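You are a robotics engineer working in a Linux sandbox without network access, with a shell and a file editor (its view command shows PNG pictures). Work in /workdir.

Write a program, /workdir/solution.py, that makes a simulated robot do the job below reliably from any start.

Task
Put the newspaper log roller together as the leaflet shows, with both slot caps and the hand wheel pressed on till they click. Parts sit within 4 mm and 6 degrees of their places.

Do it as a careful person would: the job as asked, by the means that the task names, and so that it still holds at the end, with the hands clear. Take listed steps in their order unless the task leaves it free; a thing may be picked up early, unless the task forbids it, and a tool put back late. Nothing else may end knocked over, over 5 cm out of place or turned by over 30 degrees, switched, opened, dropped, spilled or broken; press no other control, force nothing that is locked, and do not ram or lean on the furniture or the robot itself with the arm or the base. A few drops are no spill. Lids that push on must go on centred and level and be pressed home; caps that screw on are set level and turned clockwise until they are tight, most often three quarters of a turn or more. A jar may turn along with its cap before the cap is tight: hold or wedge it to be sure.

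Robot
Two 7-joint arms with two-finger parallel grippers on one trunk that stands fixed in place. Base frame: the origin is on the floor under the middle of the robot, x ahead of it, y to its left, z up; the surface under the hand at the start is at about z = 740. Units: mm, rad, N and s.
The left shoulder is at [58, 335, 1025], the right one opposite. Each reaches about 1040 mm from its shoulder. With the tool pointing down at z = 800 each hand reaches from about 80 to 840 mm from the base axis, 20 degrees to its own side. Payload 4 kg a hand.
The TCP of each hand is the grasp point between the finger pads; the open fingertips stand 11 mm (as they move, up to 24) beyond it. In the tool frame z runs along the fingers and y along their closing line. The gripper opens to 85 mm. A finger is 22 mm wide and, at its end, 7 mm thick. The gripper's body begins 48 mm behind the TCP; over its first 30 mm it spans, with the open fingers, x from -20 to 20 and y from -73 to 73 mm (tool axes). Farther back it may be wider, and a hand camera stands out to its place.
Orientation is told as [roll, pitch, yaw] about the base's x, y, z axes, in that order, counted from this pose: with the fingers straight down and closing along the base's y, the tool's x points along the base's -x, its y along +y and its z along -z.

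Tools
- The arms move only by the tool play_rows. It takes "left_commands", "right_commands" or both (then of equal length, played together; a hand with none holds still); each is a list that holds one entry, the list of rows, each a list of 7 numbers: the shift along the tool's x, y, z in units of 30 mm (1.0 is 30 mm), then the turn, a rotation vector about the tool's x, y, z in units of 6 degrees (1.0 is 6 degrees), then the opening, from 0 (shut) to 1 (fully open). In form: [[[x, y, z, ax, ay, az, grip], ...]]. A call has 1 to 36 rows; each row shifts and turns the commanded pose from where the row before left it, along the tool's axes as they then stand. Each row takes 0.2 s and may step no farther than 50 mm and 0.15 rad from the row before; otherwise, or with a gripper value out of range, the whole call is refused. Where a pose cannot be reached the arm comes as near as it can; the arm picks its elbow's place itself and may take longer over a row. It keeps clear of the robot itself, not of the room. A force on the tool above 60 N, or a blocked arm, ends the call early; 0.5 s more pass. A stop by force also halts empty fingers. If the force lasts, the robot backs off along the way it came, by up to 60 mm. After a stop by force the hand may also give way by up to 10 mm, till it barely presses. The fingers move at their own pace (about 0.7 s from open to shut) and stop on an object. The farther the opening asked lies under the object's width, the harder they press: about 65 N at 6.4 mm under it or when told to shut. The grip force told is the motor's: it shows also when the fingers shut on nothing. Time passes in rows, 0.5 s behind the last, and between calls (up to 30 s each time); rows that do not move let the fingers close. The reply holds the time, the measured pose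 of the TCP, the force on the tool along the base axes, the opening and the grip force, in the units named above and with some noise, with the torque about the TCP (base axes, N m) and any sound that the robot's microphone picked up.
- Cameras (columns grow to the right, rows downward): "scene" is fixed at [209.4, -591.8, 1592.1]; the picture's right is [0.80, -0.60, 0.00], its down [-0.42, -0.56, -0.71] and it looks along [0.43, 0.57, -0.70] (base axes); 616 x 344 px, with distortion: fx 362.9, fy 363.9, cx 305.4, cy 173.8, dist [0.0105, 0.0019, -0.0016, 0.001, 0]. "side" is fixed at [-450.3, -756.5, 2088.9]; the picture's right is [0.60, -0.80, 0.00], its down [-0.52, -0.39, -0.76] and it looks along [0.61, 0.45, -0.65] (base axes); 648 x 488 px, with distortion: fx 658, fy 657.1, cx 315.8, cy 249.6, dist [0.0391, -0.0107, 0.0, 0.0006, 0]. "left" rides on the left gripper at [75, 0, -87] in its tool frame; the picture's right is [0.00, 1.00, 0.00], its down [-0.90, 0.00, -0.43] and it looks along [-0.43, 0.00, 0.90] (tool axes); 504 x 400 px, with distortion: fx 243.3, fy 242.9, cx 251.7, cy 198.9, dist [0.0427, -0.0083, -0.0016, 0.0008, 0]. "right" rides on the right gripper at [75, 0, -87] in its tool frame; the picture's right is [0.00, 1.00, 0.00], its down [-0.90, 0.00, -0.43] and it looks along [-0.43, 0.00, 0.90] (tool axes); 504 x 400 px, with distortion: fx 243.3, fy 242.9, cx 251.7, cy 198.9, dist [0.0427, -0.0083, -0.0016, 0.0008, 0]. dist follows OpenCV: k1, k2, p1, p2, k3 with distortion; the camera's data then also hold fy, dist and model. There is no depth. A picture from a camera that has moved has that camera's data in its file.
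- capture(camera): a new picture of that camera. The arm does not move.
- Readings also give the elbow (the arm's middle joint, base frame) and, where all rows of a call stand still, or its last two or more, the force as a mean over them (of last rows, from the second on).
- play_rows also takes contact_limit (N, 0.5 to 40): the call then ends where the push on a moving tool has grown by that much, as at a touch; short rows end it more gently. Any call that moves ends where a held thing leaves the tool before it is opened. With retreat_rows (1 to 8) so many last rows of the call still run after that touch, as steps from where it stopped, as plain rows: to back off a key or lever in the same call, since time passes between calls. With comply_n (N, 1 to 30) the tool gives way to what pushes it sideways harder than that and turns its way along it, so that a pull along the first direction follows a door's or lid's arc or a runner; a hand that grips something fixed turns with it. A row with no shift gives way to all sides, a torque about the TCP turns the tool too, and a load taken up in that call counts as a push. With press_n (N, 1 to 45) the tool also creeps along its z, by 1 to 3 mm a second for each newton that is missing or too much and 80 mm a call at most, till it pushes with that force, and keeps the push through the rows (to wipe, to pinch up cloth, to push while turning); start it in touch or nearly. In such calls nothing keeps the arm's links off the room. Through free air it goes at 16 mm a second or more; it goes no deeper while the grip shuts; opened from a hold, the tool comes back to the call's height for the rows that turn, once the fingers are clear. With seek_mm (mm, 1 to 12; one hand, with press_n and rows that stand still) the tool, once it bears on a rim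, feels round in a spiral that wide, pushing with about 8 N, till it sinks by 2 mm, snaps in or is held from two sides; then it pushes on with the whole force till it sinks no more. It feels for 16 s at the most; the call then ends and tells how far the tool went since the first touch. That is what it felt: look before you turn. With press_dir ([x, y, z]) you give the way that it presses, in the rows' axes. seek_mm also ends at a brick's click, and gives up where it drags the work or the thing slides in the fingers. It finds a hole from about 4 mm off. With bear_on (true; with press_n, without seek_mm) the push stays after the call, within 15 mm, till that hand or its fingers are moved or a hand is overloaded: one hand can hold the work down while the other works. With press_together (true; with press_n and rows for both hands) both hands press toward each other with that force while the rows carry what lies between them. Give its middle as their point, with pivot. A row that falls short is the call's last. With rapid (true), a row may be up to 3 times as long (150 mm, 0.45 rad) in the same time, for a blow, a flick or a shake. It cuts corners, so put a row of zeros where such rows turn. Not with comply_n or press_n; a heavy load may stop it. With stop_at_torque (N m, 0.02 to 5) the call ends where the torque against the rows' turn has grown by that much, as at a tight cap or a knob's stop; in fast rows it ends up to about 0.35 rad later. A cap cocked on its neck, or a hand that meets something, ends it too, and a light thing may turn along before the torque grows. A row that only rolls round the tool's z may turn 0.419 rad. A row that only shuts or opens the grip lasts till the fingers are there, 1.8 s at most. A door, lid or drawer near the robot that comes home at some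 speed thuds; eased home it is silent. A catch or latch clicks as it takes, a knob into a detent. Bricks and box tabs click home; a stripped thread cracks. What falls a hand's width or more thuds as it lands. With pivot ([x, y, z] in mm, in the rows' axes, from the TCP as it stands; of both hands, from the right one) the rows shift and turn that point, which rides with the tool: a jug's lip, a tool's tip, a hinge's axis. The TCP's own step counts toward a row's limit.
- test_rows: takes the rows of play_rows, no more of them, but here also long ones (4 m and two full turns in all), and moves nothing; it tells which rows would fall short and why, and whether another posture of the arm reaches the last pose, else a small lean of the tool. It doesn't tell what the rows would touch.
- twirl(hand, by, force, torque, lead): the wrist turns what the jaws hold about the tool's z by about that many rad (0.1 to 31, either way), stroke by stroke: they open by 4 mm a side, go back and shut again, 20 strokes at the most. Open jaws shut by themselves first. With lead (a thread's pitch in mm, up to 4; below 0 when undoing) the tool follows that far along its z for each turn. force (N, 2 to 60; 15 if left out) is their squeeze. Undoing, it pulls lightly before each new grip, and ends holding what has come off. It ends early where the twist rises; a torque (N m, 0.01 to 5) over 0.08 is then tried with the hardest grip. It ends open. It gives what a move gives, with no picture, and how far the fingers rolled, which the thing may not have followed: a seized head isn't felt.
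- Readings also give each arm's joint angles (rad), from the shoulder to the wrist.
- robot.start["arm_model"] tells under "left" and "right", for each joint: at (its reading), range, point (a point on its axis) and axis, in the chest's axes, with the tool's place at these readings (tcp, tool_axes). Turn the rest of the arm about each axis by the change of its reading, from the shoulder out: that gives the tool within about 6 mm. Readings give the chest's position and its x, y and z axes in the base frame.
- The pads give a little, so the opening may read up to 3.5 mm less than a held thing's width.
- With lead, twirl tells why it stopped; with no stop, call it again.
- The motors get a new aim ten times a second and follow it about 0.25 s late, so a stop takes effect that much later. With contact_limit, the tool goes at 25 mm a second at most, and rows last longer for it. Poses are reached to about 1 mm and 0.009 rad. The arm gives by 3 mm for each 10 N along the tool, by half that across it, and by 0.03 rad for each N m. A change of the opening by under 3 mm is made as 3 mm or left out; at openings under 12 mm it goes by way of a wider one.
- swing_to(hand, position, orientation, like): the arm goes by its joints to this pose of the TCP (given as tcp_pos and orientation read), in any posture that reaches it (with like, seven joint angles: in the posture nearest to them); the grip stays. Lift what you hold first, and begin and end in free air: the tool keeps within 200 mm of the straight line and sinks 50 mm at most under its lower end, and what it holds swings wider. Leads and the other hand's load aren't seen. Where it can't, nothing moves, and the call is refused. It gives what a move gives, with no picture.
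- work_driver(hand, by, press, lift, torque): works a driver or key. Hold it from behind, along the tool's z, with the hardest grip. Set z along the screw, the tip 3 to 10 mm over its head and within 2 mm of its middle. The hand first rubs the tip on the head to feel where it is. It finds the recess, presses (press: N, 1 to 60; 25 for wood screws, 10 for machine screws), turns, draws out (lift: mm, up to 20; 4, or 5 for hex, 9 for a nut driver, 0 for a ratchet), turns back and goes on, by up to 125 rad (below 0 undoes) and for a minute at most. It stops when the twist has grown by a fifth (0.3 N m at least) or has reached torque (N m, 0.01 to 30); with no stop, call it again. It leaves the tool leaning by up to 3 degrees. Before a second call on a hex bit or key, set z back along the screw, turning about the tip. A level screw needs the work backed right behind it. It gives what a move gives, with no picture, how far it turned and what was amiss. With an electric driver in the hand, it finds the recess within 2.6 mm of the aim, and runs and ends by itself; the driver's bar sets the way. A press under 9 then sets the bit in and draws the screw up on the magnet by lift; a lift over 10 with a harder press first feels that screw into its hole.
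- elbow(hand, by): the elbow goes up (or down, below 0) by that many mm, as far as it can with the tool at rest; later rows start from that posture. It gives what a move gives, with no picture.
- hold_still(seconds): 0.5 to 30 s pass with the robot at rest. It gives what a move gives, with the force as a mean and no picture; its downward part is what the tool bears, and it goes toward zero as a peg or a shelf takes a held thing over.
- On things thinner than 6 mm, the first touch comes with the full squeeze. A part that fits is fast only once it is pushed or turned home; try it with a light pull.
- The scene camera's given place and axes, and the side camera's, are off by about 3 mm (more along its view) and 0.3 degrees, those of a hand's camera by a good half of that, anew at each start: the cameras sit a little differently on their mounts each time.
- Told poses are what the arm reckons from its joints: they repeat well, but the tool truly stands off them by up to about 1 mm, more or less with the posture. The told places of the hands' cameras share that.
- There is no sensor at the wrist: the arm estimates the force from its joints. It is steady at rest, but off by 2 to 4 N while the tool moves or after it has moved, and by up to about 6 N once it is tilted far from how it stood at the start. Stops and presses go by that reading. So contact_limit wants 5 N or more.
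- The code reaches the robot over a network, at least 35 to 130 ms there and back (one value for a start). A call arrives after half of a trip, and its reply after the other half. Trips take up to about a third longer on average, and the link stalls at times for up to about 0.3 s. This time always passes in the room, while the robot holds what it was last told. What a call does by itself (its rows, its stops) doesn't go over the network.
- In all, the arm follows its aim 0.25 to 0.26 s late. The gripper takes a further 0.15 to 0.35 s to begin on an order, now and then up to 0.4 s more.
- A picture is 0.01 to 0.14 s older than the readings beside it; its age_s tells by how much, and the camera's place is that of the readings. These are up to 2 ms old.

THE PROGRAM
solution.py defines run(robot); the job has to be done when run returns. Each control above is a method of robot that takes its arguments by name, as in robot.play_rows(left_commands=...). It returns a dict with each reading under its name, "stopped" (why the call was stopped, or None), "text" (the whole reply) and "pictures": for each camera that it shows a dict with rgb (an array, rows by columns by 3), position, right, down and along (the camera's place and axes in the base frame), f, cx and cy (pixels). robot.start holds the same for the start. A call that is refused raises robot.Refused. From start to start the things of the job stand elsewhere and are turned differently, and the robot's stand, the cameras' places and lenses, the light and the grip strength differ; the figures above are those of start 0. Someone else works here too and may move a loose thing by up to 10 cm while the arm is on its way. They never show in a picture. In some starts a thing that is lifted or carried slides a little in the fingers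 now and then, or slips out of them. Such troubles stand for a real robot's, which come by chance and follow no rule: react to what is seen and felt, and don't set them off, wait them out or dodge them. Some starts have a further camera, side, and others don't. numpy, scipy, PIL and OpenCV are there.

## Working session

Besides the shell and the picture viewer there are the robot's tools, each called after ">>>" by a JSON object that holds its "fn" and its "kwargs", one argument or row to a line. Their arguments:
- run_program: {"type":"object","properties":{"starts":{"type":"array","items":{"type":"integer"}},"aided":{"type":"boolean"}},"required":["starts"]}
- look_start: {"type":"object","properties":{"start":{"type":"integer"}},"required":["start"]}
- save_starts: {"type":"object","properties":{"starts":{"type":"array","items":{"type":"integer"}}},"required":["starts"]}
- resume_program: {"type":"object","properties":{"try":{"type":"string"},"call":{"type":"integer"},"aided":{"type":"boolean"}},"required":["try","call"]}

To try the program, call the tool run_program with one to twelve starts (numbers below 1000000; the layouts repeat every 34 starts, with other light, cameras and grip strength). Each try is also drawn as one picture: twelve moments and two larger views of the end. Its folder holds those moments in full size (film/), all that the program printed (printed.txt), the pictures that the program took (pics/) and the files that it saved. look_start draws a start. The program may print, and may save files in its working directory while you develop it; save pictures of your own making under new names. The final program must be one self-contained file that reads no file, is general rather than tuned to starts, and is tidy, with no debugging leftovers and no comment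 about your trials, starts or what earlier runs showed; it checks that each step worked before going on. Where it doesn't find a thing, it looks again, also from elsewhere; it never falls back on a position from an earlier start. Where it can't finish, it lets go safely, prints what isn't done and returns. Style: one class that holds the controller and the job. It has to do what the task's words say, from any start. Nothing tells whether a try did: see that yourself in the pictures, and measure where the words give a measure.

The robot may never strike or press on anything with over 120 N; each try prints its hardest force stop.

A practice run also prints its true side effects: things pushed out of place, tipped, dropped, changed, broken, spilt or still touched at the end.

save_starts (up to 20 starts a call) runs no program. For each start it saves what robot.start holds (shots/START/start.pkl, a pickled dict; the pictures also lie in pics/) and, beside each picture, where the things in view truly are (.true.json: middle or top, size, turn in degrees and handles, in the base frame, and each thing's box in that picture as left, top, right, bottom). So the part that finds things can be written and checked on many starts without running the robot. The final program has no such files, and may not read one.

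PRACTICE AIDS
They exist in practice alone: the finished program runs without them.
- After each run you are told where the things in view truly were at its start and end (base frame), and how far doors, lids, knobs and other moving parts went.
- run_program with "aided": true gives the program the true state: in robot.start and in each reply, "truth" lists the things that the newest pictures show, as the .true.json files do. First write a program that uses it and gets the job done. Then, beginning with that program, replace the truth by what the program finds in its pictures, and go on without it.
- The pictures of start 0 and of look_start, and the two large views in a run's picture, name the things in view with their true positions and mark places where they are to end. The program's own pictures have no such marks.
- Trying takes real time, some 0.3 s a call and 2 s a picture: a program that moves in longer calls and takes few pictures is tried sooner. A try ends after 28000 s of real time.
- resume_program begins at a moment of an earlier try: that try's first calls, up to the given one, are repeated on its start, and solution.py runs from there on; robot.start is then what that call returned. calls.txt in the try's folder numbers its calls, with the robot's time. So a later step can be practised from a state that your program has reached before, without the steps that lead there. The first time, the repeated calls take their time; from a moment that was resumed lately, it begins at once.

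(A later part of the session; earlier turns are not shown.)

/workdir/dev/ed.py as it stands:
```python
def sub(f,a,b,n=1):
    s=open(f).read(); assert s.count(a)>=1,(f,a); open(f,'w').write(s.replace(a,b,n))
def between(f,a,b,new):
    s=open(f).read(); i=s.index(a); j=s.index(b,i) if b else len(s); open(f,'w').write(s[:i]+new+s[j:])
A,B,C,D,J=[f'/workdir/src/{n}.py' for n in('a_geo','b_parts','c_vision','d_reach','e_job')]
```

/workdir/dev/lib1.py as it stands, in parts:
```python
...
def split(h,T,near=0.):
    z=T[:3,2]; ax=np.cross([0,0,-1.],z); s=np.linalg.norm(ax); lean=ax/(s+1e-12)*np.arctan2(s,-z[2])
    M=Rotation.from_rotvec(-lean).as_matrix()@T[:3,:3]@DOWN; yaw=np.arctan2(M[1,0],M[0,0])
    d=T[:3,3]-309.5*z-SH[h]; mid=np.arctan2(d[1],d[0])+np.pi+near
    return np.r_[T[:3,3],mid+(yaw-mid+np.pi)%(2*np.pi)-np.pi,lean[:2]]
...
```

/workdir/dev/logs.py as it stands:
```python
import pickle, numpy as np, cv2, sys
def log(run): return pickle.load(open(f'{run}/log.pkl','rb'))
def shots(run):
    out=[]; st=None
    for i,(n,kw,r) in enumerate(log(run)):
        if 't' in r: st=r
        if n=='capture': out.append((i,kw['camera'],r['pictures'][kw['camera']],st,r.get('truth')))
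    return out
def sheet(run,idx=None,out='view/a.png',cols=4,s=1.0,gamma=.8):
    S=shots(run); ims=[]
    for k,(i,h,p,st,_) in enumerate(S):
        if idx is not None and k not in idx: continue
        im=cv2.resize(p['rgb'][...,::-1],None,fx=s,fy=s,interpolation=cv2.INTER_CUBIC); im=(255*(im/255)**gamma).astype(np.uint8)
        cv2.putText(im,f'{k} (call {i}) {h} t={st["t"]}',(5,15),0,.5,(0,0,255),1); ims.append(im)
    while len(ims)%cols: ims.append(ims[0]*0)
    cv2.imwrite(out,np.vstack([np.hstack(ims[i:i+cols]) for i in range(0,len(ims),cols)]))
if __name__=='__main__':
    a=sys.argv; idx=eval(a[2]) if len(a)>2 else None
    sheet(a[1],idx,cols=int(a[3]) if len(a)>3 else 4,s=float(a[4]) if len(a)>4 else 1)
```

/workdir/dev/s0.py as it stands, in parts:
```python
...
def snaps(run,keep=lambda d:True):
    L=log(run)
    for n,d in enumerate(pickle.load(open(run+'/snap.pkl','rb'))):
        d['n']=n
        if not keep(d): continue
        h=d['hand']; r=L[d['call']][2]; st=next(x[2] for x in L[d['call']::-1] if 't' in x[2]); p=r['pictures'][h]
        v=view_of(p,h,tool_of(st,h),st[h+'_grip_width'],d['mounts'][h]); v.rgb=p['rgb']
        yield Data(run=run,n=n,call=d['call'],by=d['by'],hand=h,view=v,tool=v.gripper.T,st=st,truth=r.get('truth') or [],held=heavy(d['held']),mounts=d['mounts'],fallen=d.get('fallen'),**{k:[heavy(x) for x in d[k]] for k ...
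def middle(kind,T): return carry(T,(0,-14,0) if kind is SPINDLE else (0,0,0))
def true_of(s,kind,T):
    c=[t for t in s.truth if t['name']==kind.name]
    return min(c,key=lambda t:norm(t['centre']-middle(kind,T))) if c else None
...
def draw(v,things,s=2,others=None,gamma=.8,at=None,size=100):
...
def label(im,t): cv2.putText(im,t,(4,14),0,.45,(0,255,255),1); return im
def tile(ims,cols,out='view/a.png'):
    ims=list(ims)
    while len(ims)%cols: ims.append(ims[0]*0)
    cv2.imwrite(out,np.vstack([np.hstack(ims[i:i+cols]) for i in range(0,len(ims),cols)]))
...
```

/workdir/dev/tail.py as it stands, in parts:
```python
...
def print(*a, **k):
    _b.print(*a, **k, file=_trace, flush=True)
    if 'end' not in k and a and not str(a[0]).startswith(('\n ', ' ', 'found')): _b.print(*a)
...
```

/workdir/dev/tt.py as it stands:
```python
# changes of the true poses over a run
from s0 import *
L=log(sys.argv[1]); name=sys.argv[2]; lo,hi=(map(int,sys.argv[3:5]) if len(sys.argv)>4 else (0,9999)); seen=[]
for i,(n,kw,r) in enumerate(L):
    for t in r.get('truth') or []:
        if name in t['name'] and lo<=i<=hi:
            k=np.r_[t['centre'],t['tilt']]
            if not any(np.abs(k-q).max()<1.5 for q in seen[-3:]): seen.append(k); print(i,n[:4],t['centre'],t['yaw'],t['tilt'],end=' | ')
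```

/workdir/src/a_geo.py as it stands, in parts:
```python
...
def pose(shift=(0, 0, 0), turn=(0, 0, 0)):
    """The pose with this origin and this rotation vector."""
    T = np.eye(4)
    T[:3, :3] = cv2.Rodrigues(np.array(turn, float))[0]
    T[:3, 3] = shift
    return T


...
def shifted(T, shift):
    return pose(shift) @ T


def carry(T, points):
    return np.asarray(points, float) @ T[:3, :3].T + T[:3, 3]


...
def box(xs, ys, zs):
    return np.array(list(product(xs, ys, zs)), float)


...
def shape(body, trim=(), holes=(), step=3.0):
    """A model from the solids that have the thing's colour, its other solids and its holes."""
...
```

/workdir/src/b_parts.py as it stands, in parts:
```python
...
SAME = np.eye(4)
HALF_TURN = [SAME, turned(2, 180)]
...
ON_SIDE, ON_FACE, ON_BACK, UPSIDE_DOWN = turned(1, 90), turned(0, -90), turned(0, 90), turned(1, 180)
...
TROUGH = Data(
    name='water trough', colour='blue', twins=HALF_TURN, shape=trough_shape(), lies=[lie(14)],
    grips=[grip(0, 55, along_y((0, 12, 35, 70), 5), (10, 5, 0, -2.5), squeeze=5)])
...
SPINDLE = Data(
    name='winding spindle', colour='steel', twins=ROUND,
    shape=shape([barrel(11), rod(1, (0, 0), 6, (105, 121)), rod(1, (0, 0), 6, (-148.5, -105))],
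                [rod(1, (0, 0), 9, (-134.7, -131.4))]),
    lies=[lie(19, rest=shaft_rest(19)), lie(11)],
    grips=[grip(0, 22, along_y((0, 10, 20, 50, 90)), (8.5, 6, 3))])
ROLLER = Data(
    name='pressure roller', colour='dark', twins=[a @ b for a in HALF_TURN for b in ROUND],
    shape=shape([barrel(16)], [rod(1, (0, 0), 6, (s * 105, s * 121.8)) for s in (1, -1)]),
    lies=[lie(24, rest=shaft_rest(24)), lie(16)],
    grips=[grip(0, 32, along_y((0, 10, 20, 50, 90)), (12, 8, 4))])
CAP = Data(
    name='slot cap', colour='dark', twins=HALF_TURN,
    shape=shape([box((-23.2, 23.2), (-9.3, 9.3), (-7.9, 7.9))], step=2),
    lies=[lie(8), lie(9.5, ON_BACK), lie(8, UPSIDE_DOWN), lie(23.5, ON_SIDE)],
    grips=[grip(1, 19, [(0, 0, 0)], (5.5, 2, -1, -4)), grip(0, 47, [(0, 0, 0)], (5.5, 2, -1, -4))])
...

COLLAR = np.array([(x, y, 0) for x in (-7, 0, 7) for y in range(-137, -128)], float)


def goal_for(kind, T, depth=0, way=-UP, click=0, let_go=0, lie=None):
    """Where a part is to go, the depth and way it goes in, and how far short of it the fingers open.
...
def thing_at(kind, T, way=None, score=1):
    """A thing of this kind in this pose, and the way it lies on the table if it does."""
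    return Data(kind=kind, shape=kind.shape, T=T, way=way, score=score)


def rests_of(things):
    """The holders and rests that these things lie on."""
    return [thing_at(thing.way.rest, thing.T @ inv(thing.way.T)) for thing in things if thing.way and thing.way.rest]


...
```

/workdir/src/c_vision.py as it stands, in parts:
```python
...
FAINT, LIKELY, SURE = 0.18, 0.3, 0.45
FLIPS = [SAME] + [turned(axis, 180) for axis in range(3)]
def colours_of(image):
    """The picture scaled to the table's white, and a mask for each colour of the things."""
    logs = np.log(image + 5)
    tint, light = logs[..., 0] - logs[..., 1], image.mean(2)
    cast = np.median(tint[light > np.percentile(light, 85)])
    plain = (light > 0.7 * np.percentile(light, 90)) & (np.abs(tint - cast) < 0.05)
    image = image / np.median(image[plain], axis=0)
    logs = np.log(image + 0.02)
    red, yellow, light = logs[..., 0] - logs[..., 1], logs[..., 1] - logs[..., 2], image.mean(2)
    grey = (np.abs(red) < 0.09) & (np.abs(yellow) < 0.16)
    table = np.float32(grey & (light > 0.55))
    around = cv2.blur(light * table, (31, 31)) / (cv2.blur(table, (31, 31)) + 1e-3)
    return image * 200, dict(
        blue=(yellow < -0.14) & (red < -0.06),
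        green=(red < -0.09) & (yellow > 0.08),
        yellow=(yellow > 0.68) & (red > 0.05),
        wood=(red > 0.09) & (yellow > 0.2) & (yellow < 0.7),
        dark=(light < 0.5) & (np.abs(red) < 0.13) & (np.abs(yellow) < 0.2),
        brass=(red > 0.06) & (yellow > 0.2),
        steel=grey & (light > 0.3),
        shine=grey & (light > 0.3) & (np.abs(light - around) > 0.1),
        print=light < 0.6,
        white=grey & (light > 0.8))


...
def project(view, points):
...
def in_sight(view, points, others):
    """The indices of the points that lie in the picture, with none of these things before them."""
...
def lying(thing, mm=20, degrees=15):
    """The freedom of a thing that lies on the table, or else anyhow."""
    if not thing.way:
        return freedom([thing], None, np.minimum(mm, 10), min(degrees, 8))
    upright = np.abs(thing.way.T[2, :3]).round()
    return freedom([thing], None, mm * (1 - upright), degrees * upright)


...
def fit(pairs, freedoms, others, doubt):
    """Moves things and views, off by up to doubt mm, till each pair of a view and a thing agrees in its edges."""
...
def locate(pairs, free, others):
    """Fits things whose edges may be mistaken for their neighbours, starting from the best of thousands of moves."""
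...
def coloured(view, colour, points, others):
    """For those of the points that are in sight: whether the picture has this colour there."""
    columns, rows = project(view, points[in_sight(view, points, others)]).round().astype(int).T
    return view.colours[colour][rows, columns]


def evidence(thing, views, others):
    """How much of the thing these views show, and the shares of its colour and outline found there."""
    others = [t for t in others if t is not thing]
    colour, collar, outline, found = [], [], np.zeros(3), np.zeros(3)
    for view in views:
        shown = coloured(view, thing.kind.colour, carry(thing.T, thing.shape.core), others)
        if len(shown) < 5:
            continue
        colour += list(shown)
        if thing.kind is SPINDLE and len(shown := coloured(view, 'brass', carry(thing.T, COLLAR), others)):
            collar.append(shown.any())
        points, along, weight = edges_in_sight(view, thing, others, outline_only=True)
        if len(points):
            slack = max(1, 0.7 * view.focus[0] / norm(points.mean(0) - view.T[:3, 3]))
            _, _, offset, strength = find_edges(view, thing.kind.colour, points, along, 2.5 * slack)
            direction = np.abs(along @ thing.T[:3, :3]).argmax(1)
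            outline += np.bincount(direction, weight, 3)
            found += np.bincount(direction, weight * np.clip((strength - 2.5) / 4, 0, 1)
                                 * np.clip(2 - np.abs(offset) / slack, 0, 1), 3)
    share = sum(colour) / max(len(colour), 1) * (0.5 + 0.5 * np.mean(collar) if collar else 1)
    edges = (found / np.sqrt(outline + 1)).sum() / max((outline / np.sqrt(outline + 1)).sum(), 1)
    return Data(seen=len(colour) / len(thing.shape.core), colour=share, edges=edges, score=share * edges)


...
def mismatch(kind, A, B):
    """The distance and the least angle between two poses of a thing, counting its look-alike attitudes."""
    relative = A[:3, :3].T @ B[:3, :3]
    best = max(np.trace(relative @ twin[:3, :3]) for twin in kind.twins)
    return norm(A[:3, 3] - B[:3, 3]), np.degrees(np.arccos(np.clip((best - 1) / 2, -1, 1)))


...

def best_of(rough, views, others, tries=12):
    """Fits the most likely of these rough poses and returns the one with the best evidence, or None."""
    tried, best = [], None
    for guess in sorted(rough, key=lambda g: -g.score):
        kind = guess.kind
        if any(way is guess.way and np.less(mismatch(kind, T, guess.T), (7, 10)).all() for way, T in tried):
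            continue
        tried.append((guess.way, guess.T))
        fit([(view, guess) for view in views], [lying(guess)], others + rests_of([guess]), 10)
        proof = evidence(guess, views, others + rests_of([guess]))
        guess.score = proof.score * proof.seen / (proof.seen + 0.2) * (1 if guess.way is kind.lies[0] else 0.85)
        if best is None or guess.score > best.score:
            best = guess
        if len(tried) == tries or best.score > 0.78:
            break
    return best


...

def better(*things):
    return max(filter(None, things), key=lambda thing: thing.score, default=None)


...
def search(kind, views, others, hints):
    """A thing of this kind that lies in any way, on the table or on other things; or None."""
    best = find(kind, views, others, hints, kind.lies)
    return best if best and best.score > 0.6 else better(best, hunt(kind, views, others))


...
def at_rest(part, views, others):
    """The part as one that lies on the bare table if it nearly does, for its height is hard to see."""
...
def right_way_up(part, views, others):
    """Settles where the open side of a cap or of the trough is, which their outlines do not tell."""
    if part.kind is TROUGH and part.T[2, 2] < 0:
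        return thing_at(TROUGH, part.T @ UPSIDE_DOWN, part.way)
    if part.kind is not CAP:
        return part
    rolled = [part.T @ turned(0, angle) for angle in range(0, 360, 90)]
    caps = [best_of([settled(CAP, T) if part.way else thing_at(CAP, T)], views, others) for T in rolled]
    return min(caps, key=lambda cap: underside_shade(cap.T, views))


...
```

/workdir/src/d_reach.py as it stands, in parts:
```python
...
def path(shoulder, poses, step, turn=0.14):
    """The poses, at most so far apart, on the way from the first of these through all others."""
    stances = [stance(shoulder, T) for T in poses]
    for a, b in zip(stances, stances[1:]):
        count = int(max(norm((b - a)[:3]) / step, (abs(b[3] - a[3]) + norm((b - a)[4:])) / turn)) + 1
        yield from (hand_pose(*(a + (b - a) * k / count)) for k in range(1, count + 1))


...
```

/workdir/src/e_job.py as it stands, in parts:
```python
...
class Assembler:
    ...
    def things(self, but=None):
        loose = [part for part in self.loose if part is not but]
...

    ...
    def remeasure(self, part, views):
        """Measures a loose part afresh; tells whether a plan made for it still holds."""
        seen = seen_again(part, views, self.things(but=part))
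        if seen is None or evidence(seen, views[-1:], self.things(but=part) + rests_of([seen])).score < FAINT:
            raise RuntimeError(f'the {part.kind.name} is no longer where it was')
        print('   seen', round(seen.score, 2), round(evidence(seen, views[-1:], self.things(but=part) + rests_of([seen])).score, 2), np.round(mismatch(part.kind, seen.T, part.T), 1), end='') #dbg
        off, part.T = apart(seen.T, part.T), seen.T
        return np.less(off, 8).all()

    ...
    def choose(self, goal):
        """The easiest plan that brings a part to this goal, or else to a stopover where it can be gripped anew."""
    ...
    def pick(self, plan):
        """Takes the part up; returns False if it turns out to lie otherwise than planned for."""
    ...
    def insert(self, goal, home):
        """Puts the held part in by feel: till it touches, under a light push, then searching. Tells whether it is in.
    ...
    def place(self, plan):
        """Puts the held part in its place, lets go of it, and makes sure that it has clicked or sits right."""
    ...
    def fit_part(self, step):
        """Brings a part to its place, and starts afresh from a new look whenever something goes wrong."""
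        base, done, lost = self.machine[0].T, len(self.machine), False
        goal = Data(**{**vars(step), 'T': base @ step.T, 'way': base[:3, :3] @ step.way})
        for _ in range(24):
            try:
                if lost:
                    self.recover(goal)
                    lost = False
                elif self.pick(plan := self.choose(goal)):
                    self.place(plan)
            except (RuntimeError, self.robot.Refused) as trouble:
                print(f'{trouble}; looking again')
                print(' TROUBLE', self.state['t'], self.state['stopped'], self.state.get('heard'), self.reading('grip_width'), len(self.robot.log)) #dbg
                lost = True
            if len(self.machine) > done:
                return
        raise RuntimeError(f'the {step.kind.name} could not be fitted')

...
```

```bash
cd /workdir && grep -A14 'DROPPED winding' runs/028_start52/trace.txt | cut -c1-420; python3 dev/tt.py runs/028_start52 spindle
```

```text
   seen 0.74 0.74 [0.9 0. ]   seen 0.73 0.72 [0.2 0.1] DROPPED winding spindle 13 15 [ 637. -119.  935.]
the winding spindle has left the fingers; looking again
 TROUBLE 212.8 None None 35.7 113
found [('wheel', [550.0, -469.0, 772.0], 0, 0.94), ('oller', [635.0, -379.0, 764.0], 0, 0.8), ('board', [429.0, 191.0, 746.0], 0, 0.96), ('t cap', [721.0, 102.0, 748.0], 0, 0.89), ('t cap', [777.0, 287.0, 748.0], 0, 0.9), ('indle', [636.0, -123.0, 836.0], None, 0.39)]

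  296 winding spindle right 1.6 22 48 [ 0.  5. 15.] [ 0.    0.31 -0.95] 1 
   seen 0.8 0.8 [11.6  3.4]
  309 winding spindle right 1.8 22 48 [ 0.  5. 15.] [ 0.    0.31 -0.95] 1 
   seen 0.98 0.98 [16.   0.3]
  312 winding spindle right 1.7 22 48 [ 0.  5. 15.] [ 0.    0.31 -0.95] 1 
   seen 0.8 0.8 [23.8  1.9]
  314 winding spindle right 1.8 22 48 [ 0.  5. 15.] [ 0.    0.31 -0.95] 1 
   seen 0.96 0.96 [25.2  2.8]
  317 winding spindle right 1.7 22 48 [  0.   5. -15.] [0.   0.31 0.95] 1 
   seen 0.75 0.75 [21.3  1.4]
0 star [652.0, -324.0, 759.0] -94.0 90 | 110 play [651.0, -324.0, 784.0] -94.0 90 | 111 play [648.0, -284.0, 913.0] -110.0 90 | 112 play [637.0, -130.0, 838.0] -161.0 58 | 
```

```bash
cd /workdir && cat > dev/f4.py <<'E'
# shafts: close-up search and pick re-measurement against the truth
from s0 import *
import multiprocessing as mp
def one(r):
  out=[]
  S=list(snaps(r,lambda d:d['by'] in('close_up','pick') and any(x.get('kind') in(SPINDLE.name,ROLLER.name) and x['way']!=0 for x in d['loose']))); i=0
  while i<len(S):
    s=S[i]; P=[p for p in s.loose if p.kind in(SPINDLE,ROLLER) and p.way is not p.kind.lies[0]]; p=P[-1]; kind=p.kind
    loose=[q for q in s.loose if q is not p]; things=s.machine+s.scenery+loose+rests_of(loose); t=true_of(s,kind,p.T); t0=time.process_time()
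    if s.by=='close_up':
        if not(i+3<len(S) and S[i+3].n-s.n==3 and p is s.loose[-1]): i+=1; continue
        V=[q.view for q in S[i:i+4]]; i+=4; b=search(kind,V,things,[thing_at(kind,p.T,p.way)]); b=b and at_rest(b,V,things)
    else:
        two=i and S[i-1].by=='pick' and s.call-S[i-1].call==2; V=[S[i-1].view]*bool(two)+[s.view]; i+=1
        if t and norm(middle(kind,p.T)-t['centre'])<45: b=seen_again(p,V,things)
        else: continue
    if t: out.append((r[5:],s.call,s.by,kind.name[-7:],norm(middle(kind,p.T)-t['centre']),norm(middle(kind,b.T)-t['centre']) if b else 999,b.score if b else 0,time.process_time()-t0))
  return out
cv2.setNumThreads(1)
R=sum(mp.Pool(2).map(one,sorted(r for a in sys.argv[1:] for r in glob.glob(f'runs/{a}*')),1),[])
for r in R:
    if r[5]>3.5: print('%s %d %s %s was %.0f now %.0f score %.2f cpu %.1f'%r)
print(len(R),'ok',sum(r[5]<=3.5 for r in R),'cpu %.1f'%np.mean([r[7] for r in R]))
E
python3 - <<'E'
import sys; sys.path.insert(0,'dev')
from ed import *
sub(B,"""

COLLAR = np.array([(x, y, 0) for x in (-7, 0, 7) for y in range(-137, -128)], float)
""","""
COLLAR = box((-7, 0, 7), range(-137, -128), (0,))
JOURNAL = box((0,), (-145, -142, -139, -127, -124), (0,))
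""")
sub(C,'''def evidence(thing''','''def collar_share(T, views, others):
    """How plainly these views show the spindle's long grey journal with its brass collar; middling if out of sight."""
    shown = [(coloured(view, 'steel', carry(T, JOURNAL), others), coloured(view, 'brass', carry(T, COLLAR), others))
             for view in views]
    return np.mean([grey.mean() * brass.any() for grey, brass in shown if len(grey) > 2 and len(brass) > 13] or 0.65)


def evidence(thing''')
sub(C,"""        if thing.kind is SPINDLE and len(shown := coloured(view, 'brass', carry(thing.T, COLLAR), others)):
            collar.append(shown.any())
""","")
sub(C,"colour, collar, outline, found = [], [], np.zeros(3)","colour, outline, found = [], np.zeros(3)")
sub(C,"""    share = sum(colour) / max(len(colour), 1) * (0.5 + 0.5 * np.mean(collar) if collar else 1)
""","""    share = sum(colour) / max(len(colour), 1)
    if thing.kind is SPINDLE:
        share *= 0.4 + 0.6 * min(1.25 * collar_share(thing.T, views, others), 1)
""")
between(C,"def best_of(","def better(",'''def fitted(guess, views, others):
    """Fits a rough pose to these views and gives it its score."""
    others = others + rests_of([guess])
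    fit([(view, guess) for view in views], [lying(guess)], others, 10)
    proof = evidence(guess, views, others)
    guess.score = proof.score * proof.seen / (proof.seen + 0.2) * (1 if guess.way is guess.kind.lies[0] else 0.85)
    return guess


def slid(shaft, views, others):
    """The shaft moved along its axis, and the spindle also turned end for end, to where its ends show best."""
    flips = FLIPS[:2] if shaft.kind is SPINDLE and not shaft.way else HALF_TURN[:1 + (shaft.kind is SPINDLE)]
    options = [thing_at(shaft.kind, shaft.T @ pose((0, y, 0)) @ flip, shaft.way)
               for y, flip in product(range(-32, 33, 2), flips)]
    others = others + rests_of([shaft])
    return max(options, key=lambda option: evidence(option, views, others).score)


def best_of(rough, views, others):
    """Fits the most likely of these rough poses and returns the one with the best evidence, or None."""
    tried, best = [], None
    for guess in sorted(rough, key=lambda g: -g.score):
        if any(way is guess.way and np.less(mismatch(guess.kind, T, guess.T), (7, 10)).all() for way, T in tried):
            continue
        tried.append((guess.way, guess.T))
        best = better(best, fitted(guess, views, others))
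        if len(tried) == 12 or best.score > 0.78:
            break
    if best and best.kind in (SPINDLE, ROLLER):
        best = better(best, fitted(slid(best, views, others), views, others))
    return best


def seen_again(part, views, others):
    """The part as these views show it, if it lies about where it did; else None."""
    seen = best_of([thing_at(part.kind, part.T, part.way)], views, others)
    locate([(view, seen) for view in views], lying(seen, 1 + seen.shape.extent / 40, 0.7), others + rests_of([seen]))
    seen.score = evidence(seen, views, others + rests_of([seen])).score
    return seen if seen.score > SURE else None


''')
sub(C,"    flips = FLIPS[:2] if shaft.kind is SPINDLE and not shaft.way else HALF_TURN[:1 + (shaft.kind is SPINDLE)]\n","    flips = HALF_TURN if shaft.kind is SPINDLE else [SAME]\n")
E
export OMP_NUM_THREADS=1 OPENBLAS_NUM_THREADS=1; time python3 dev/f4.py 025 027 028
```

```text
025_start21 274 close_up spindle was 3 now 6 score 0.63 cpu 3.3
025_start21 382 pick  roller was 2 now 8 score 0.73 cpu 0.2
025_start21 387 pick  roller was 10 now 8 score 0.69 cpu 0.3
025_start22 173 close_up spindle was 2 now 4 score 0.72 cpu 1.3
027_start39 193 pick spindle was 1 now 11 score 0.70 cpu 0.3
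027_start39 225 pick spindle was 2 now 5 score 0.58 cpu 0.7
028_start47 315 pick spindle was 15 now 15 score 0.81 cpu 0.6
028_start48 301 close_up spindle was 12 now 6 score 0.77 cpu 1.4
028_start48 310 pick spindle was 15 now 27 score 0.84 cpu 0.3
028_start48 313 pick spindle was 27 now 27 score 0.85 cpu 0.3
028_start48 315 pick spindle was 27 now 27 score 0.85 cpu 0.5
028_start50 381 close_up spindle was 17 now 30 score 0.48 cpu 20.8
028_start52 155 pick spindle was 18 now 4 score 0.99 cpu 0.3
028_start52 161 pick spindle was 26 now 4 score 0.97 cpu 0.4
028_start52 164 pick spindle was 4 now 4 score 0.85 cpu 0.3
028_start52 167 pick spindle was 23 now 4 score 0.96 cpu 0.3
028_start52 170 pick spindle was 3 now 26 score 0.84 cpu 0.3
028_start52 173 pick spindle was 21 now 4 score 0.93 cpu 0.3
028_start52 176 pick spindle was 3 now 27 score 0.85 cpu 0.3
028_start52 179 pick spindle was 21 now 4 score 0.98 cpu 0.3
028_start52 182 pick spindle was 2 now 26 score 0.84 cpu 0.3
028_start52 185 pick spindle was 23 now 4 score 0.99 cpu 0.3
028_start52 188 pick spindle was 4 now 26 score 0.84 cpu 0.3
028_start52 191 pick spindle was 25 now 5 score 0.99 cpu 0.3
028_start52 197 pick spindle was 21 now 4 score 0.98 cpu 0.3
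028_start52 200 pick spindle was 3 now 28 score 0.84 cpu 0.3
028_start52 203 pick spindle was 18 now 5 score 0.96 cpu 0.3
028_start52 206 pick spindle was 5 now 26 score 0.86 cpu 0.3
028_start52 209 pick spindle was 23 now 4 score 0.99 cpu 0.3
028_start52 215 pick spindle was 19 now 5 score 0.97 cpu 0.3
028_start53 333 pick spindle was 1 now 45 score 0.57 cpu 0.3
028_start53 379 close_up spindle was 2 now 5 score 0.70 cpu 1.4
028_start54 309 pick  roller was 1 now 8 score 0.84 cpu 0.2
103 ok 70 cpu 1.2
real	1m16.028s
user	2m3.909s
sys	0m6.356s
```

```bash
cd /workdir && cat > dev/f5.py <<'E'
from s0 import *
ims=[]
for a in sys.argv[1:]:
    r,c=a.split(':'); s=next(snaps('runs/'+r,lambda d:d['call']==int(c)))
    p=[p for p in s.loose if p.kind in(SPINDLE,ROLLER) and p.way is not p.kind.lies[0]][-1]; loose=[q for q in s.loose if q is not p]; things=s.machine+s.scenery+loose+rests_of(loose)
    b=seen_again(p,[s.view],things) or p; t=true_of(s,p.kind,p.T); q=thing_at(p.kind,shifted(p.T,t['centre']-middle(p.kind,p.T)))
    print(a,middle(p.kind,b.T)-t['centre'],'flip' if b.T[:3,1]@p.T[:3,1]<0 else '',[(round(e.colour,2),round(e.edges,2),round(collar_share(x.T,[s.view],things),2)) for x in (p,b) for e in [evidence(x,[s.view],things)]])
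    ims.append(label(draw(s.view,[b],s=1,others=things),a))
tile(ims,3)
E
python3 dev/f5.py 028_start52:170 028_start48:310 028_start53:333 028_start47:315 027_start39:193 028_start54:309 | sed 's/np.float64//g'
```

```text
028_start52:170 [ -1.1  20.2 -16.5] flip [((0.89), (0.95), (0.65)), ((0.89), (0.95), (0.65))]
028_start48:310 [  0.5 -19.9 -17.5]  [((0.89), (0.78), (0.65)), ((0.89), (0.94), (0.65))]
028_start53:333 [ 1.6 45.1 -0. ] flip [((0.85), (0.62), (0.6)), ((0.88), (0.64), (0.65))]
028_start47:315 [0.3 3.3 1.1]  [((0.87), (0.84), (0.65)), ((0.88), (1.0), (0.65))]
027_start39:193 [ -0.8   1.7 -10.9]  [((0.84), (0.74), (0.65)), ((0.89), (0.79), (0.65))]
028_start54:309 [ 0.2 -0.   8.2]  [((1.0), (0.8), (0.75)), ((0.99), (0.85), (0.65))]
```

View /workdir/view/a.png

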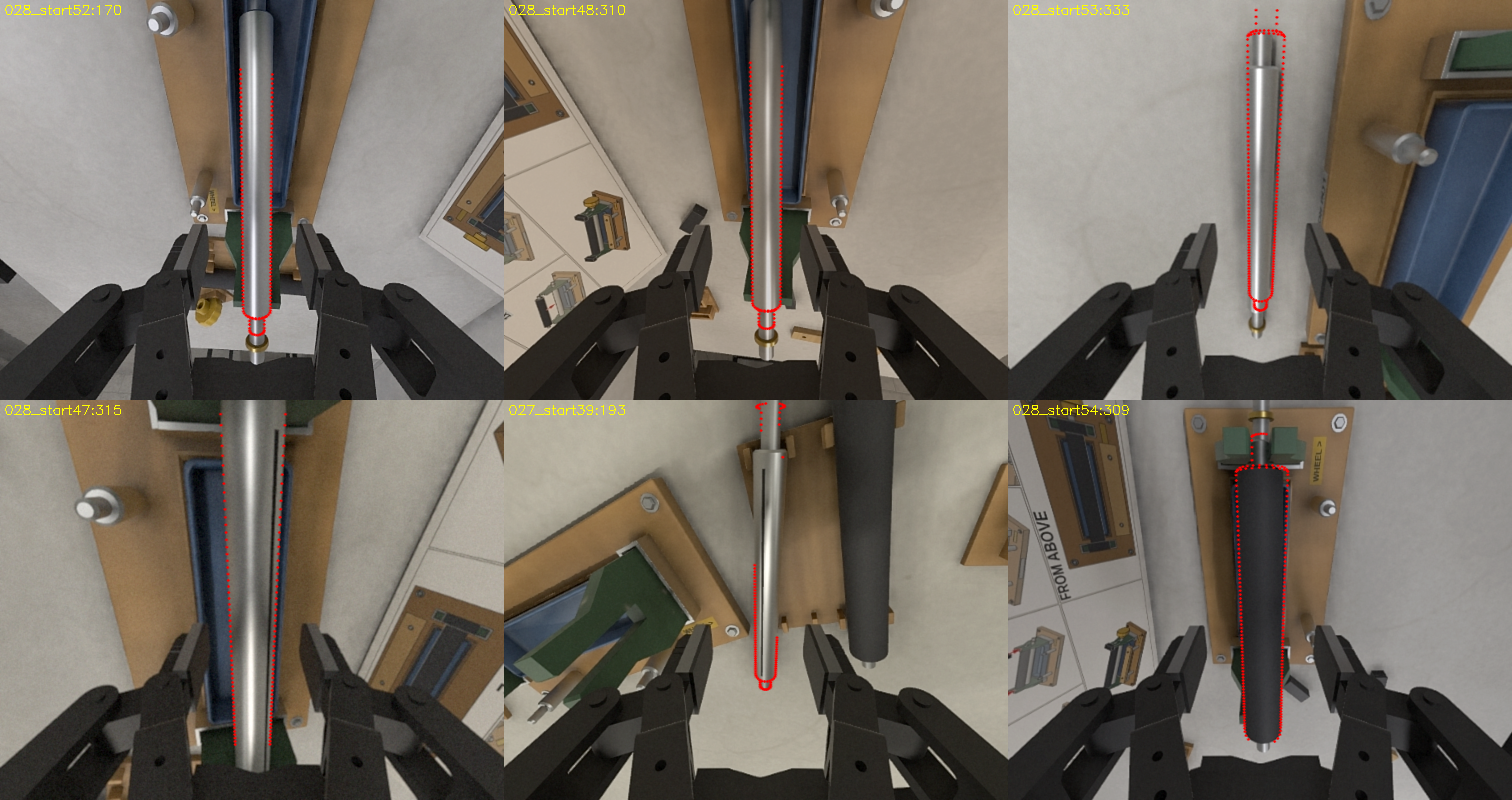

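```bash
cd /workdir && python3 - <<'E'
import sys; sys.path.insert(0,'dev')
from ed import *
between(C,"def collar_share(","def evidence(",'''def collar_share(T, views, others, default):
    """The share of the views of the spindle's long end that show its brass collar on the grey journal."""
    shown = [(coloured(view, 'steel', carry(T, JOURNAL), others), coloured(view, 'brass', carry(T, COLLAR), others))
             for view in views]
    found = [grey.mean() > 0.3 and brass.any() for grey, brass in shown if len(grey) > 1 and len(brass) > 13]
    return np.mean(found or default)


''')
sub(C,"""        share *= 0.4 + 0.6 * min(1.25 * collar_share(thing.T, views, others), 1)
""","""        share *= 0.4 + 0.6 * collar_share(thing.T, views, others, 0.8)
        share *= 1 - 0.3 * collar_share(thing.T @ HALF_TURN[1], views, others, 0)
""")
sub(C,"""    guess.score = proof.score * proof.seen / (proof.seen + 0.2) * (1 if guess.way is guess.kind.lies[0] else 0.85)
""","""    guess.score = proof.score * proof.seen / (proof.seen + 0.2) * (1 if guess.way is guess.kind.lies[0] else 0.85)
    guess.views = views
""")
sub(C,'''    """Fits a rough pose to these views and gives it its score."""''','''    """Fits a rough pose to these views, and notes them and its score."""''')
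sub(B,"return Data(kind=kind, shape=kind.shape, T=T, way=way, score=score)","return Data(kind=kind, shape=kind.shape, T=T, way=way, score=score, views=[])")
sub(J,'''        """Measures a loose part afresh; tells whether a plan made for it still holds."""
        seen = seen_again(part, views, self.things(but=part))
''','''        """Measures a loose part afresh; tells whether a plan made for it still holds.

        The height of a part that leans on something shows only together with the earlier views of it.
        """
        seen = seen_again(part, views if part.way else part.views + views, self.things(but=part))
''')
sub(C,"""    if part.kind is TROUGH and part.T[2, 2] < 0:
        return thing_at(TROUGH, part.T @ UPSIDE_DOWN, part.way)
    if part.kind is not CAP:
""","""    if part.kind is TROUGH and part.T[2, 2] < 0:
        part.T = part.T @ UPSIDE_DOWN
    if part.kind is not CAP:
""")
sub(J,"""                elif self.pick(plan := self.choose(goal)):
                    self.place(plan)
""","""                elif self.pick(plan := self.choose(goal)):
                    self.place(plan)
                else:
                    lost = attempt % 4 == 3
""")
sub(J,"        for _ in range(24):\n            try:","        for attempt in range(24):\n            try:")
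sub('dev/f4.py',"b=b and at_rest(b,V,things)","b=b and at_rest(b,V,things); last=b")
sub('dev/f4.py',"""        if t and norm(middle(kind,p.T)-t['centre'])<45: b=seen_again(p,V,things)
        else: continue""","""        if t and last and last.kind is kind and norm(middle(kind,last.T)-t['centre'])<45: p=last; b=seen_again(p,V if p.way else p.views+V,things); last.T=b.T if b else last.T
        else: continue""")
sub('dev/f4.py',"  out=[]\n","  out=[]; last=None\n")
E
export OMP_NUM_THREADS=1 OPENBLAS_NUM_THREADS=1; time python3 dev/f4.py 025 027 028
```

```text
025_start21 274 close_up spindle was 3 now 11 score 0.54 cpu 10.7
025_start22 173 close_up spindle was 2 now 4 score 0.61 cpu 4.6
028_start47 301 close_up spindle was 2 now 11 score 0.62 cpu 1.6
028_start47 310 pick spindle was 13 now 13 score 0.71 cpu 1.9
028_start47 313 pick spindle was 9 now 9 score 0.79 cpu 1.9
028_start47 315 pick spindle was 9 now 9 score 0.57 cpu 2.2
028_start48 301 close_up spindle was 12 now 6 score 0.77 cpu 1.4
028_start48 310 pick spindle was 6 now 6 score 0.93 cpu 1.9
028_start48 313 pick spindle was 6 now 6 score 0.82 cpu 1.9
028_start48 315 pick spindle was 5 now 5 score 0.95 cpu 2.2
028_start50 381 close_up spindle was 17 now 30 score 0.48 cpu 18.4
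028_start53 379 close_up spindle was 2 now 18 score 0.57 cpu 8.8
028_start53 390 pick spindle was 4 now 4 score 0.73 cpu 2.0
028_start53 394 pick spindle was 29 now 29 score 0.55 cpu 2.1
028_start53 478 pick  roller was 4 now 4 score 0.78 cpu 0.9
028_start53 480 pick  roller was 4 now 4 score 0.72 cpu 1.1
028_start53 486 pick  roller was 4 now 4 score 0.79 cpu 1.0
104 ok 87 cpu 2.1
real	1m54.781s
user	3m35.827s
sys	0m5.377s
```

```bash
cd /workdir && cat > dev/f6.py <<'E'
from s0 import *
ims=[]
for a in sys.argv[1:]:
    r,c=a.split(':'); c=int(c); S=list(snaps('runs/'+r,lambda d:c<=d['call']<=c+14 and d['by']=='close_up'))[:4]; s=S[0]; V=[q.view for q in S]
    p=s.loose[-1]; things=s.machine+s.scenery+s.loose[:-1]+rests_of(s.loose[:-1]); t=true_of(s,p.kind,p.T)
    b=search(p.kind,V,things,[thing_at(p.kind,p.T,p.way)]); q=thing_at(p.kind,shifted(p.T,t['centre']-middle(p.kind,p.T)))
    print(a,t['centre'],t['tilt'],middle(p.kind,b.T)-t['centre'],'flip' if b.T[:3,1]@p.T[:3,1]<0 else '',[(round(float(e.colour),2),round(float(e.edges),2),[round(float(collar_share(x.T@h,V,things,-1)),2) for h in HALF_TURN]) for x in (q,b) for e in [evidence(x,V,things)]])
    ims+=[cv2.resize(label(draw(v,[b],s=1,others=things),a),None,fx=.8,fy=.8,interpolation=cv2.INTER_AREA)[:290] for v in V]
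tile(ims,4)
E
python3 dev/f6.py 028_start47:301 028_start50:381 028_start53:379 025_start21:274
```

```text
028_start47:301 [691.0, -63.0, 820.0] 90 [-0.2 11.   0.1]  [(0.85, 0.83, [1.0, 0.5]), (0.99, 0.77, [1.0, 0.0])]
028_start50:381 [725.0, -27.0, 781.0] 105 [28.5  4.  -9.3] flip [(0.33, 0.55, [0.0, 0.5]), (0.85, 0.69, [-1.0, 0.0])]
028_start53:379 [689.0, -12.0, 820.0] 90 [-0.6 17.2 -5.5]  [(0.69, 0.63, [1.0, 1.0]), (0.87, 0.81, [-1.0, 0.0])]
025_start21:274 [640.0, -13.0, 820.0] 90 [-0.7 -7.8 -7. ]  [(0.85, 0.62, [1.0, 0.5]), (0.99, 0.67, [1.0, 0.0])]
```

View /workdir/view/a.png

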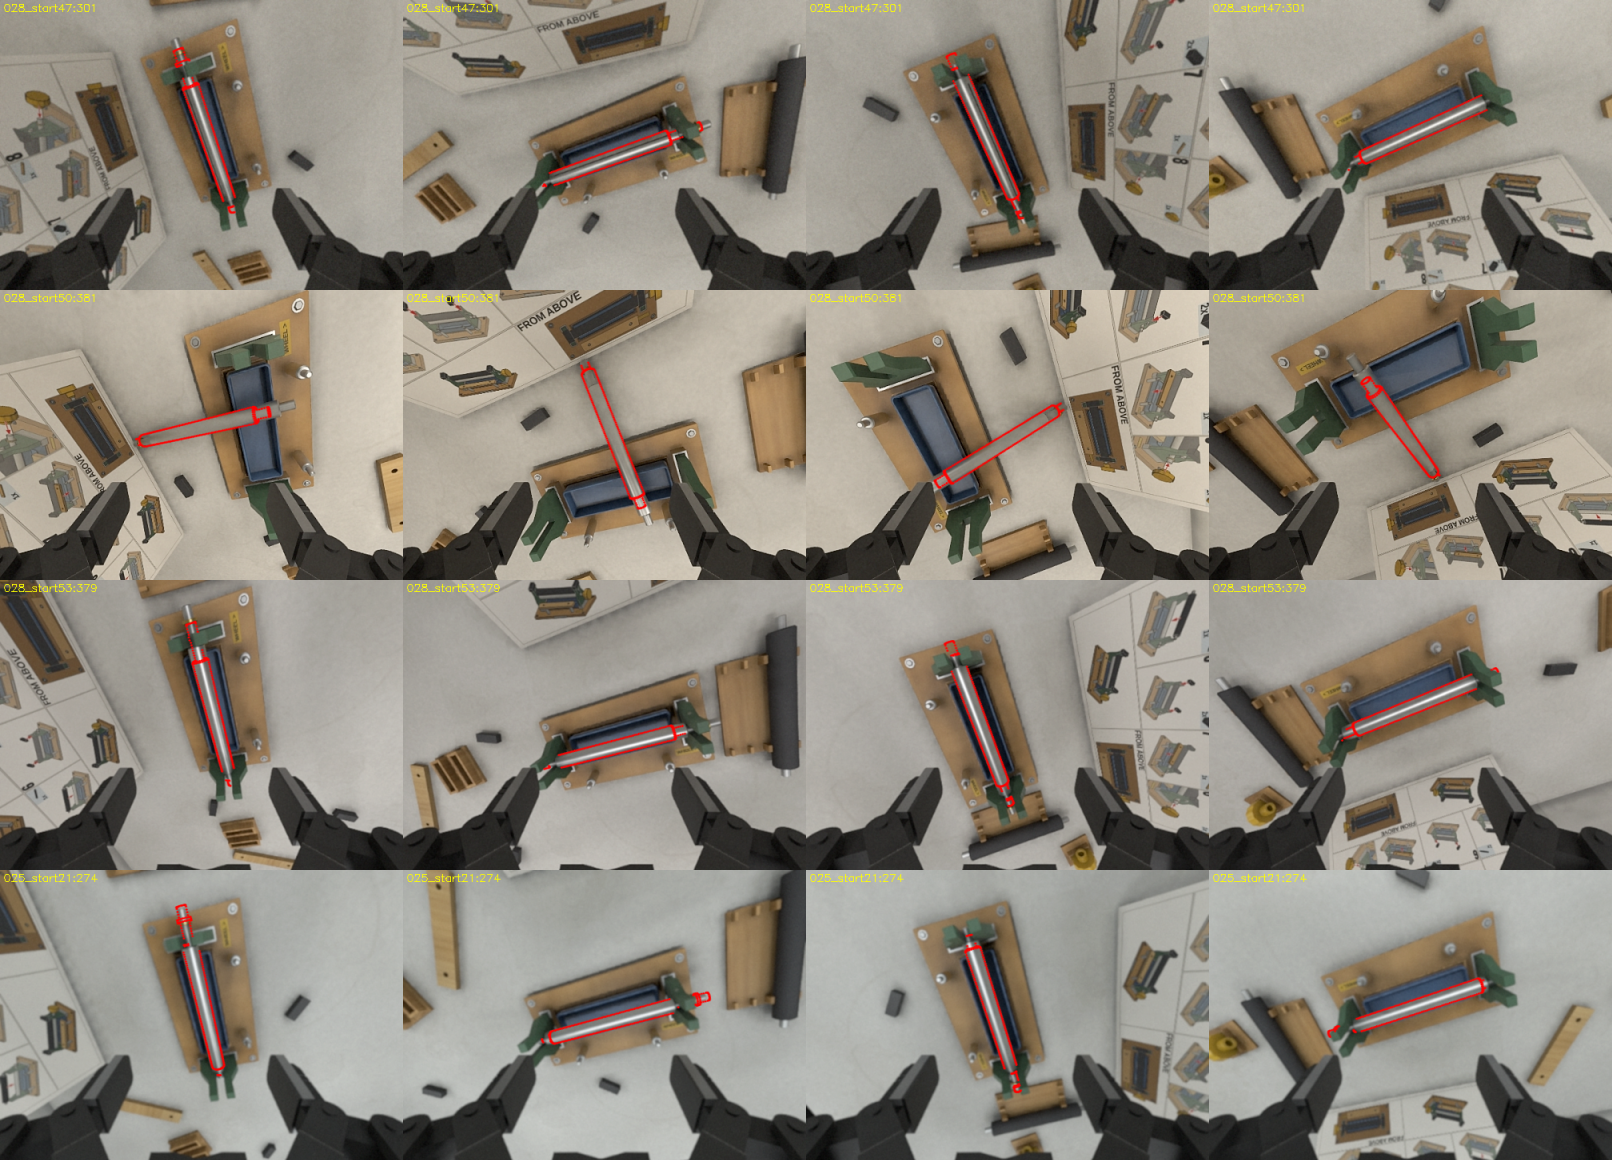

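```bash
cd /workdir && cat > /tmp/m.py <<'E'
import sys; sys.path.insert(0,'dev')
from s0 import *
np.set_printoptions(precision=2)
for r in sorted(glob.glob('runs/026*')+glob.glob('runs/023*')):
    S=list(snaps(r,lambda d:d['n']<5 or d['by']=='pick' and len(d['machine'])==4)); s=S[-1]
    sp=[p for p in S[-1].loose if p.kind is SPINDLE][0]; t=true_of(s,SPINDLE,sp.T); out=[]
    for q in S[:5]+S[-2:]:
        v=q.view; P=carry(sp.T,box((-7,-4,0,4,7),range(-140,-125),(0,))); P=P[in_sight(v,P,[])]
        if len(P)<60: continue
        logs=np.log(v.image/200+.02); c,w=project(v,P).round().astype(int).T; x=logs[w,c]; red,yel=x[:,0]-x[:,1],x[:,1]-x[:,2]; k=yel.argmax(); out.append('%.2f/%.2f'%(red[k],yel[k]))
    v=S[3].view; logs=np.log(v.image/200+.02); m=cv2.erode(np.uint8(v.colours['wood']),np.ones((1,1)))>0; x=logs[m]; red,yel=x[:,0]-x[:,1],x[:,1]-x[:,2]
    print(r[5:],*out,'| wood red %.2f ratio'%np.median(red),np.percentile(yel/red,[5,50,95,99]))
E
python3 /tmp/m.py
```

```text
023_start24 0.17/0.48 0.12/0.31 0.14/0.42 | wood red 0.24 ratio [1.28 1.56 1.81 2.56]
023_start26 0.16/0.55 0.13/0.28 0.12/0.29 0.18/0.46 0.20/0.54 0.22/0.73 | wood red 0.25 ratio [1.28 1.53 1.83 2.37]
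023_start27 0.15/0.42 0.14/0.36 0.20/0.70 | wood red 0.26 ratio [1.33 1.57 1.78 2.79]
023_start28 0.17/0.38 0.13/0.39 0.18/0.62 0.21/0.85 | wood red 0.26 ratio [1.36 1.61 2.   2.59]
023_start29 0.17/0.49 0.14/0.29 0.13/0.30 0.16/0.42 0.21/0.70 | wood red 0.24 ratio [1.27 1.57 2.1  2.39]
023_start31 0.15/0.48 0.14/0.38 0.16/0.36 0.19/0.58 | wood red 0.26 ratio [1.33 1.62 1.97 2.54]
023_start32 0.16/0.42 0.10/0.23 0.15/0.38 0.21/0.73 | wood red 0.25 ratio [1.24 1.5  2.01 2.19]
023_start33 0.18/0.53 0.12/0.31 0.12/0.28 0.16/0.52 0.21/0.74 | wood red 0.25 ratio [1.34 1.56 1.95 2.68]
026_start34 0.16/0.39 0.12/0.36 0.15/0.43 0.16/0.49 | wood red 0.25 ratio [1.27 1.49 1.77 2.58]
026_start35 0.13/0.35 0.11/0.29 0.13/0.23 0.15/0.35 | wood red 0.25 ratio [1.24 1.5  1.85 2.25]
026_start36 0.13/0.36 0.13/0.31 0.17/0.56 0.22/0.75 | wood red 0.26 ratio [1.27 1.55 1.91 2.62]
026_start38 0.17/0.43 0.13/0.40 0.15/0.43 0.18/0.51 | wood red 0.25 ratio [1.33 1.56 1.98 2.53]
026_start43 0.14/0.39 0.12/0.31 0.16/0.34 0.16/0.43 | wood red 0.24 ratio [1.33 1.6  1.99 2.61]
026_start44 0.14/0.35 0.13/0.30 0.19/0.65 | wood red 0.26 ratio [1.35 1.58 1.87 2.29]
026_start49 0.13/0.32 0.10/0.29 0.16/0.47 0.17/0.59 0.20/0.73 | wood red 0.25 ratio [1.32 1.58 1.94 2.72]
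026_start51 0.17/0.47 0.11/0.29 0.15/0.44 | wood red 0.25 ratio [1.3  1.53 1.9  2.28]
```

```bash
cd /workdir && python3 - <<'E'
import sys; sys.path.insert(0,'dev')
from ed import *
sub(C,"brass=(red > 0.06) & (yellow > 0.2),","brass=(red > 0.06) & (yellow > 0.2) & (yellow > 2.1 * red),")
sub(C,"    return np.mean(found or default)\n","    return min(1.3 * np.mean(found), 1) if found else default\n")
E
export OMP_NUM_THREADS=1 OPENBLAS_NUM_THREADS=1; python3 dev/f4.py 025 027 028;  python3 dev/bf.py spindle roller
```

```text
025_start21 274 close_up spindle was 3 now 7 score 0.60 cpu 7.4
025_start22 173 close_up spindle was 2 now 4 score 0.72 cpu 1.3
028_start47 301 close_up spindle was 2 now 17 score 0.61 cpu 5.7
028_start48 301 close_up spindle was 12 now 6 score 0.77 cpu 1.4
028_start48 310 pick spindle was 6 now 6 score 0.93 cpu 1.8
028_start48 313 pick spindle was 6 now 6 score 0.93 cpu 1.8
028_start48 315 pick spindle was 5 now 5 score 0.94 cpu 2.0
028_start53 379 close_up spindle was 2 now 5 score 0.70 cpu 1.6
028_start53 390 pick spindle was 5 now 5 score 0.85 cpu 2.0
028_start53 394 pick spindle was 5 now 999 score 0.00 cpu 2.0
028_start53 478 pick  roller was 4 now 4 score 0.78 cpu 0.9
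028_start53 480 pick  roller was 4 now 4 score 0.72 cpu 1.0
028_start53 486 pick  roller was 4 now 4 score 0.79 cpu 0.9
104 ok 91 cpu 1.7
028_start47_6_roller [696.0, -58.0, 888.0] t92 err 5 score 0.37 cpu 6.6
028_start48_5_spindle [640.0, 14.0, 820.0] t90 err 357 score 0.37 cpu 15.5
028_start48_6_spindle [640.0, 13.0, 820.0] t90 err 404 score 0.27 cpu 19.1
028_start48_7_spindle [640.0, 13.0, 820.0] t90 err 999 score 0.00 cpu 25.2
028_start50_12_spindle [641.0, 13.0, 820.0] t90 err 513 score 0.20 cpu 17.4
028_start50_13_spindle [640.0, 14.0, 820.0] t90 err 999 score 0.00 cpu 29.7
028_start50_14_spindle [640.0, 14.0, 820.0] t90 err 355 score 0.19 cpu 17.7
028_start50_5_spindle [725.0, -27.0, 781.0] t105 err 14 score 0.51 cpu 22.3
028_start53_6_spindle [554.0, -8.0, 751.0] t90 err 11 score 0.67 cpu 13.9
028_start54_3_spindle [483.0, 2.0, 751.0] t90 err 14 score 0.66 cpu 11.6
36 ok 27 cpu 11.0
```

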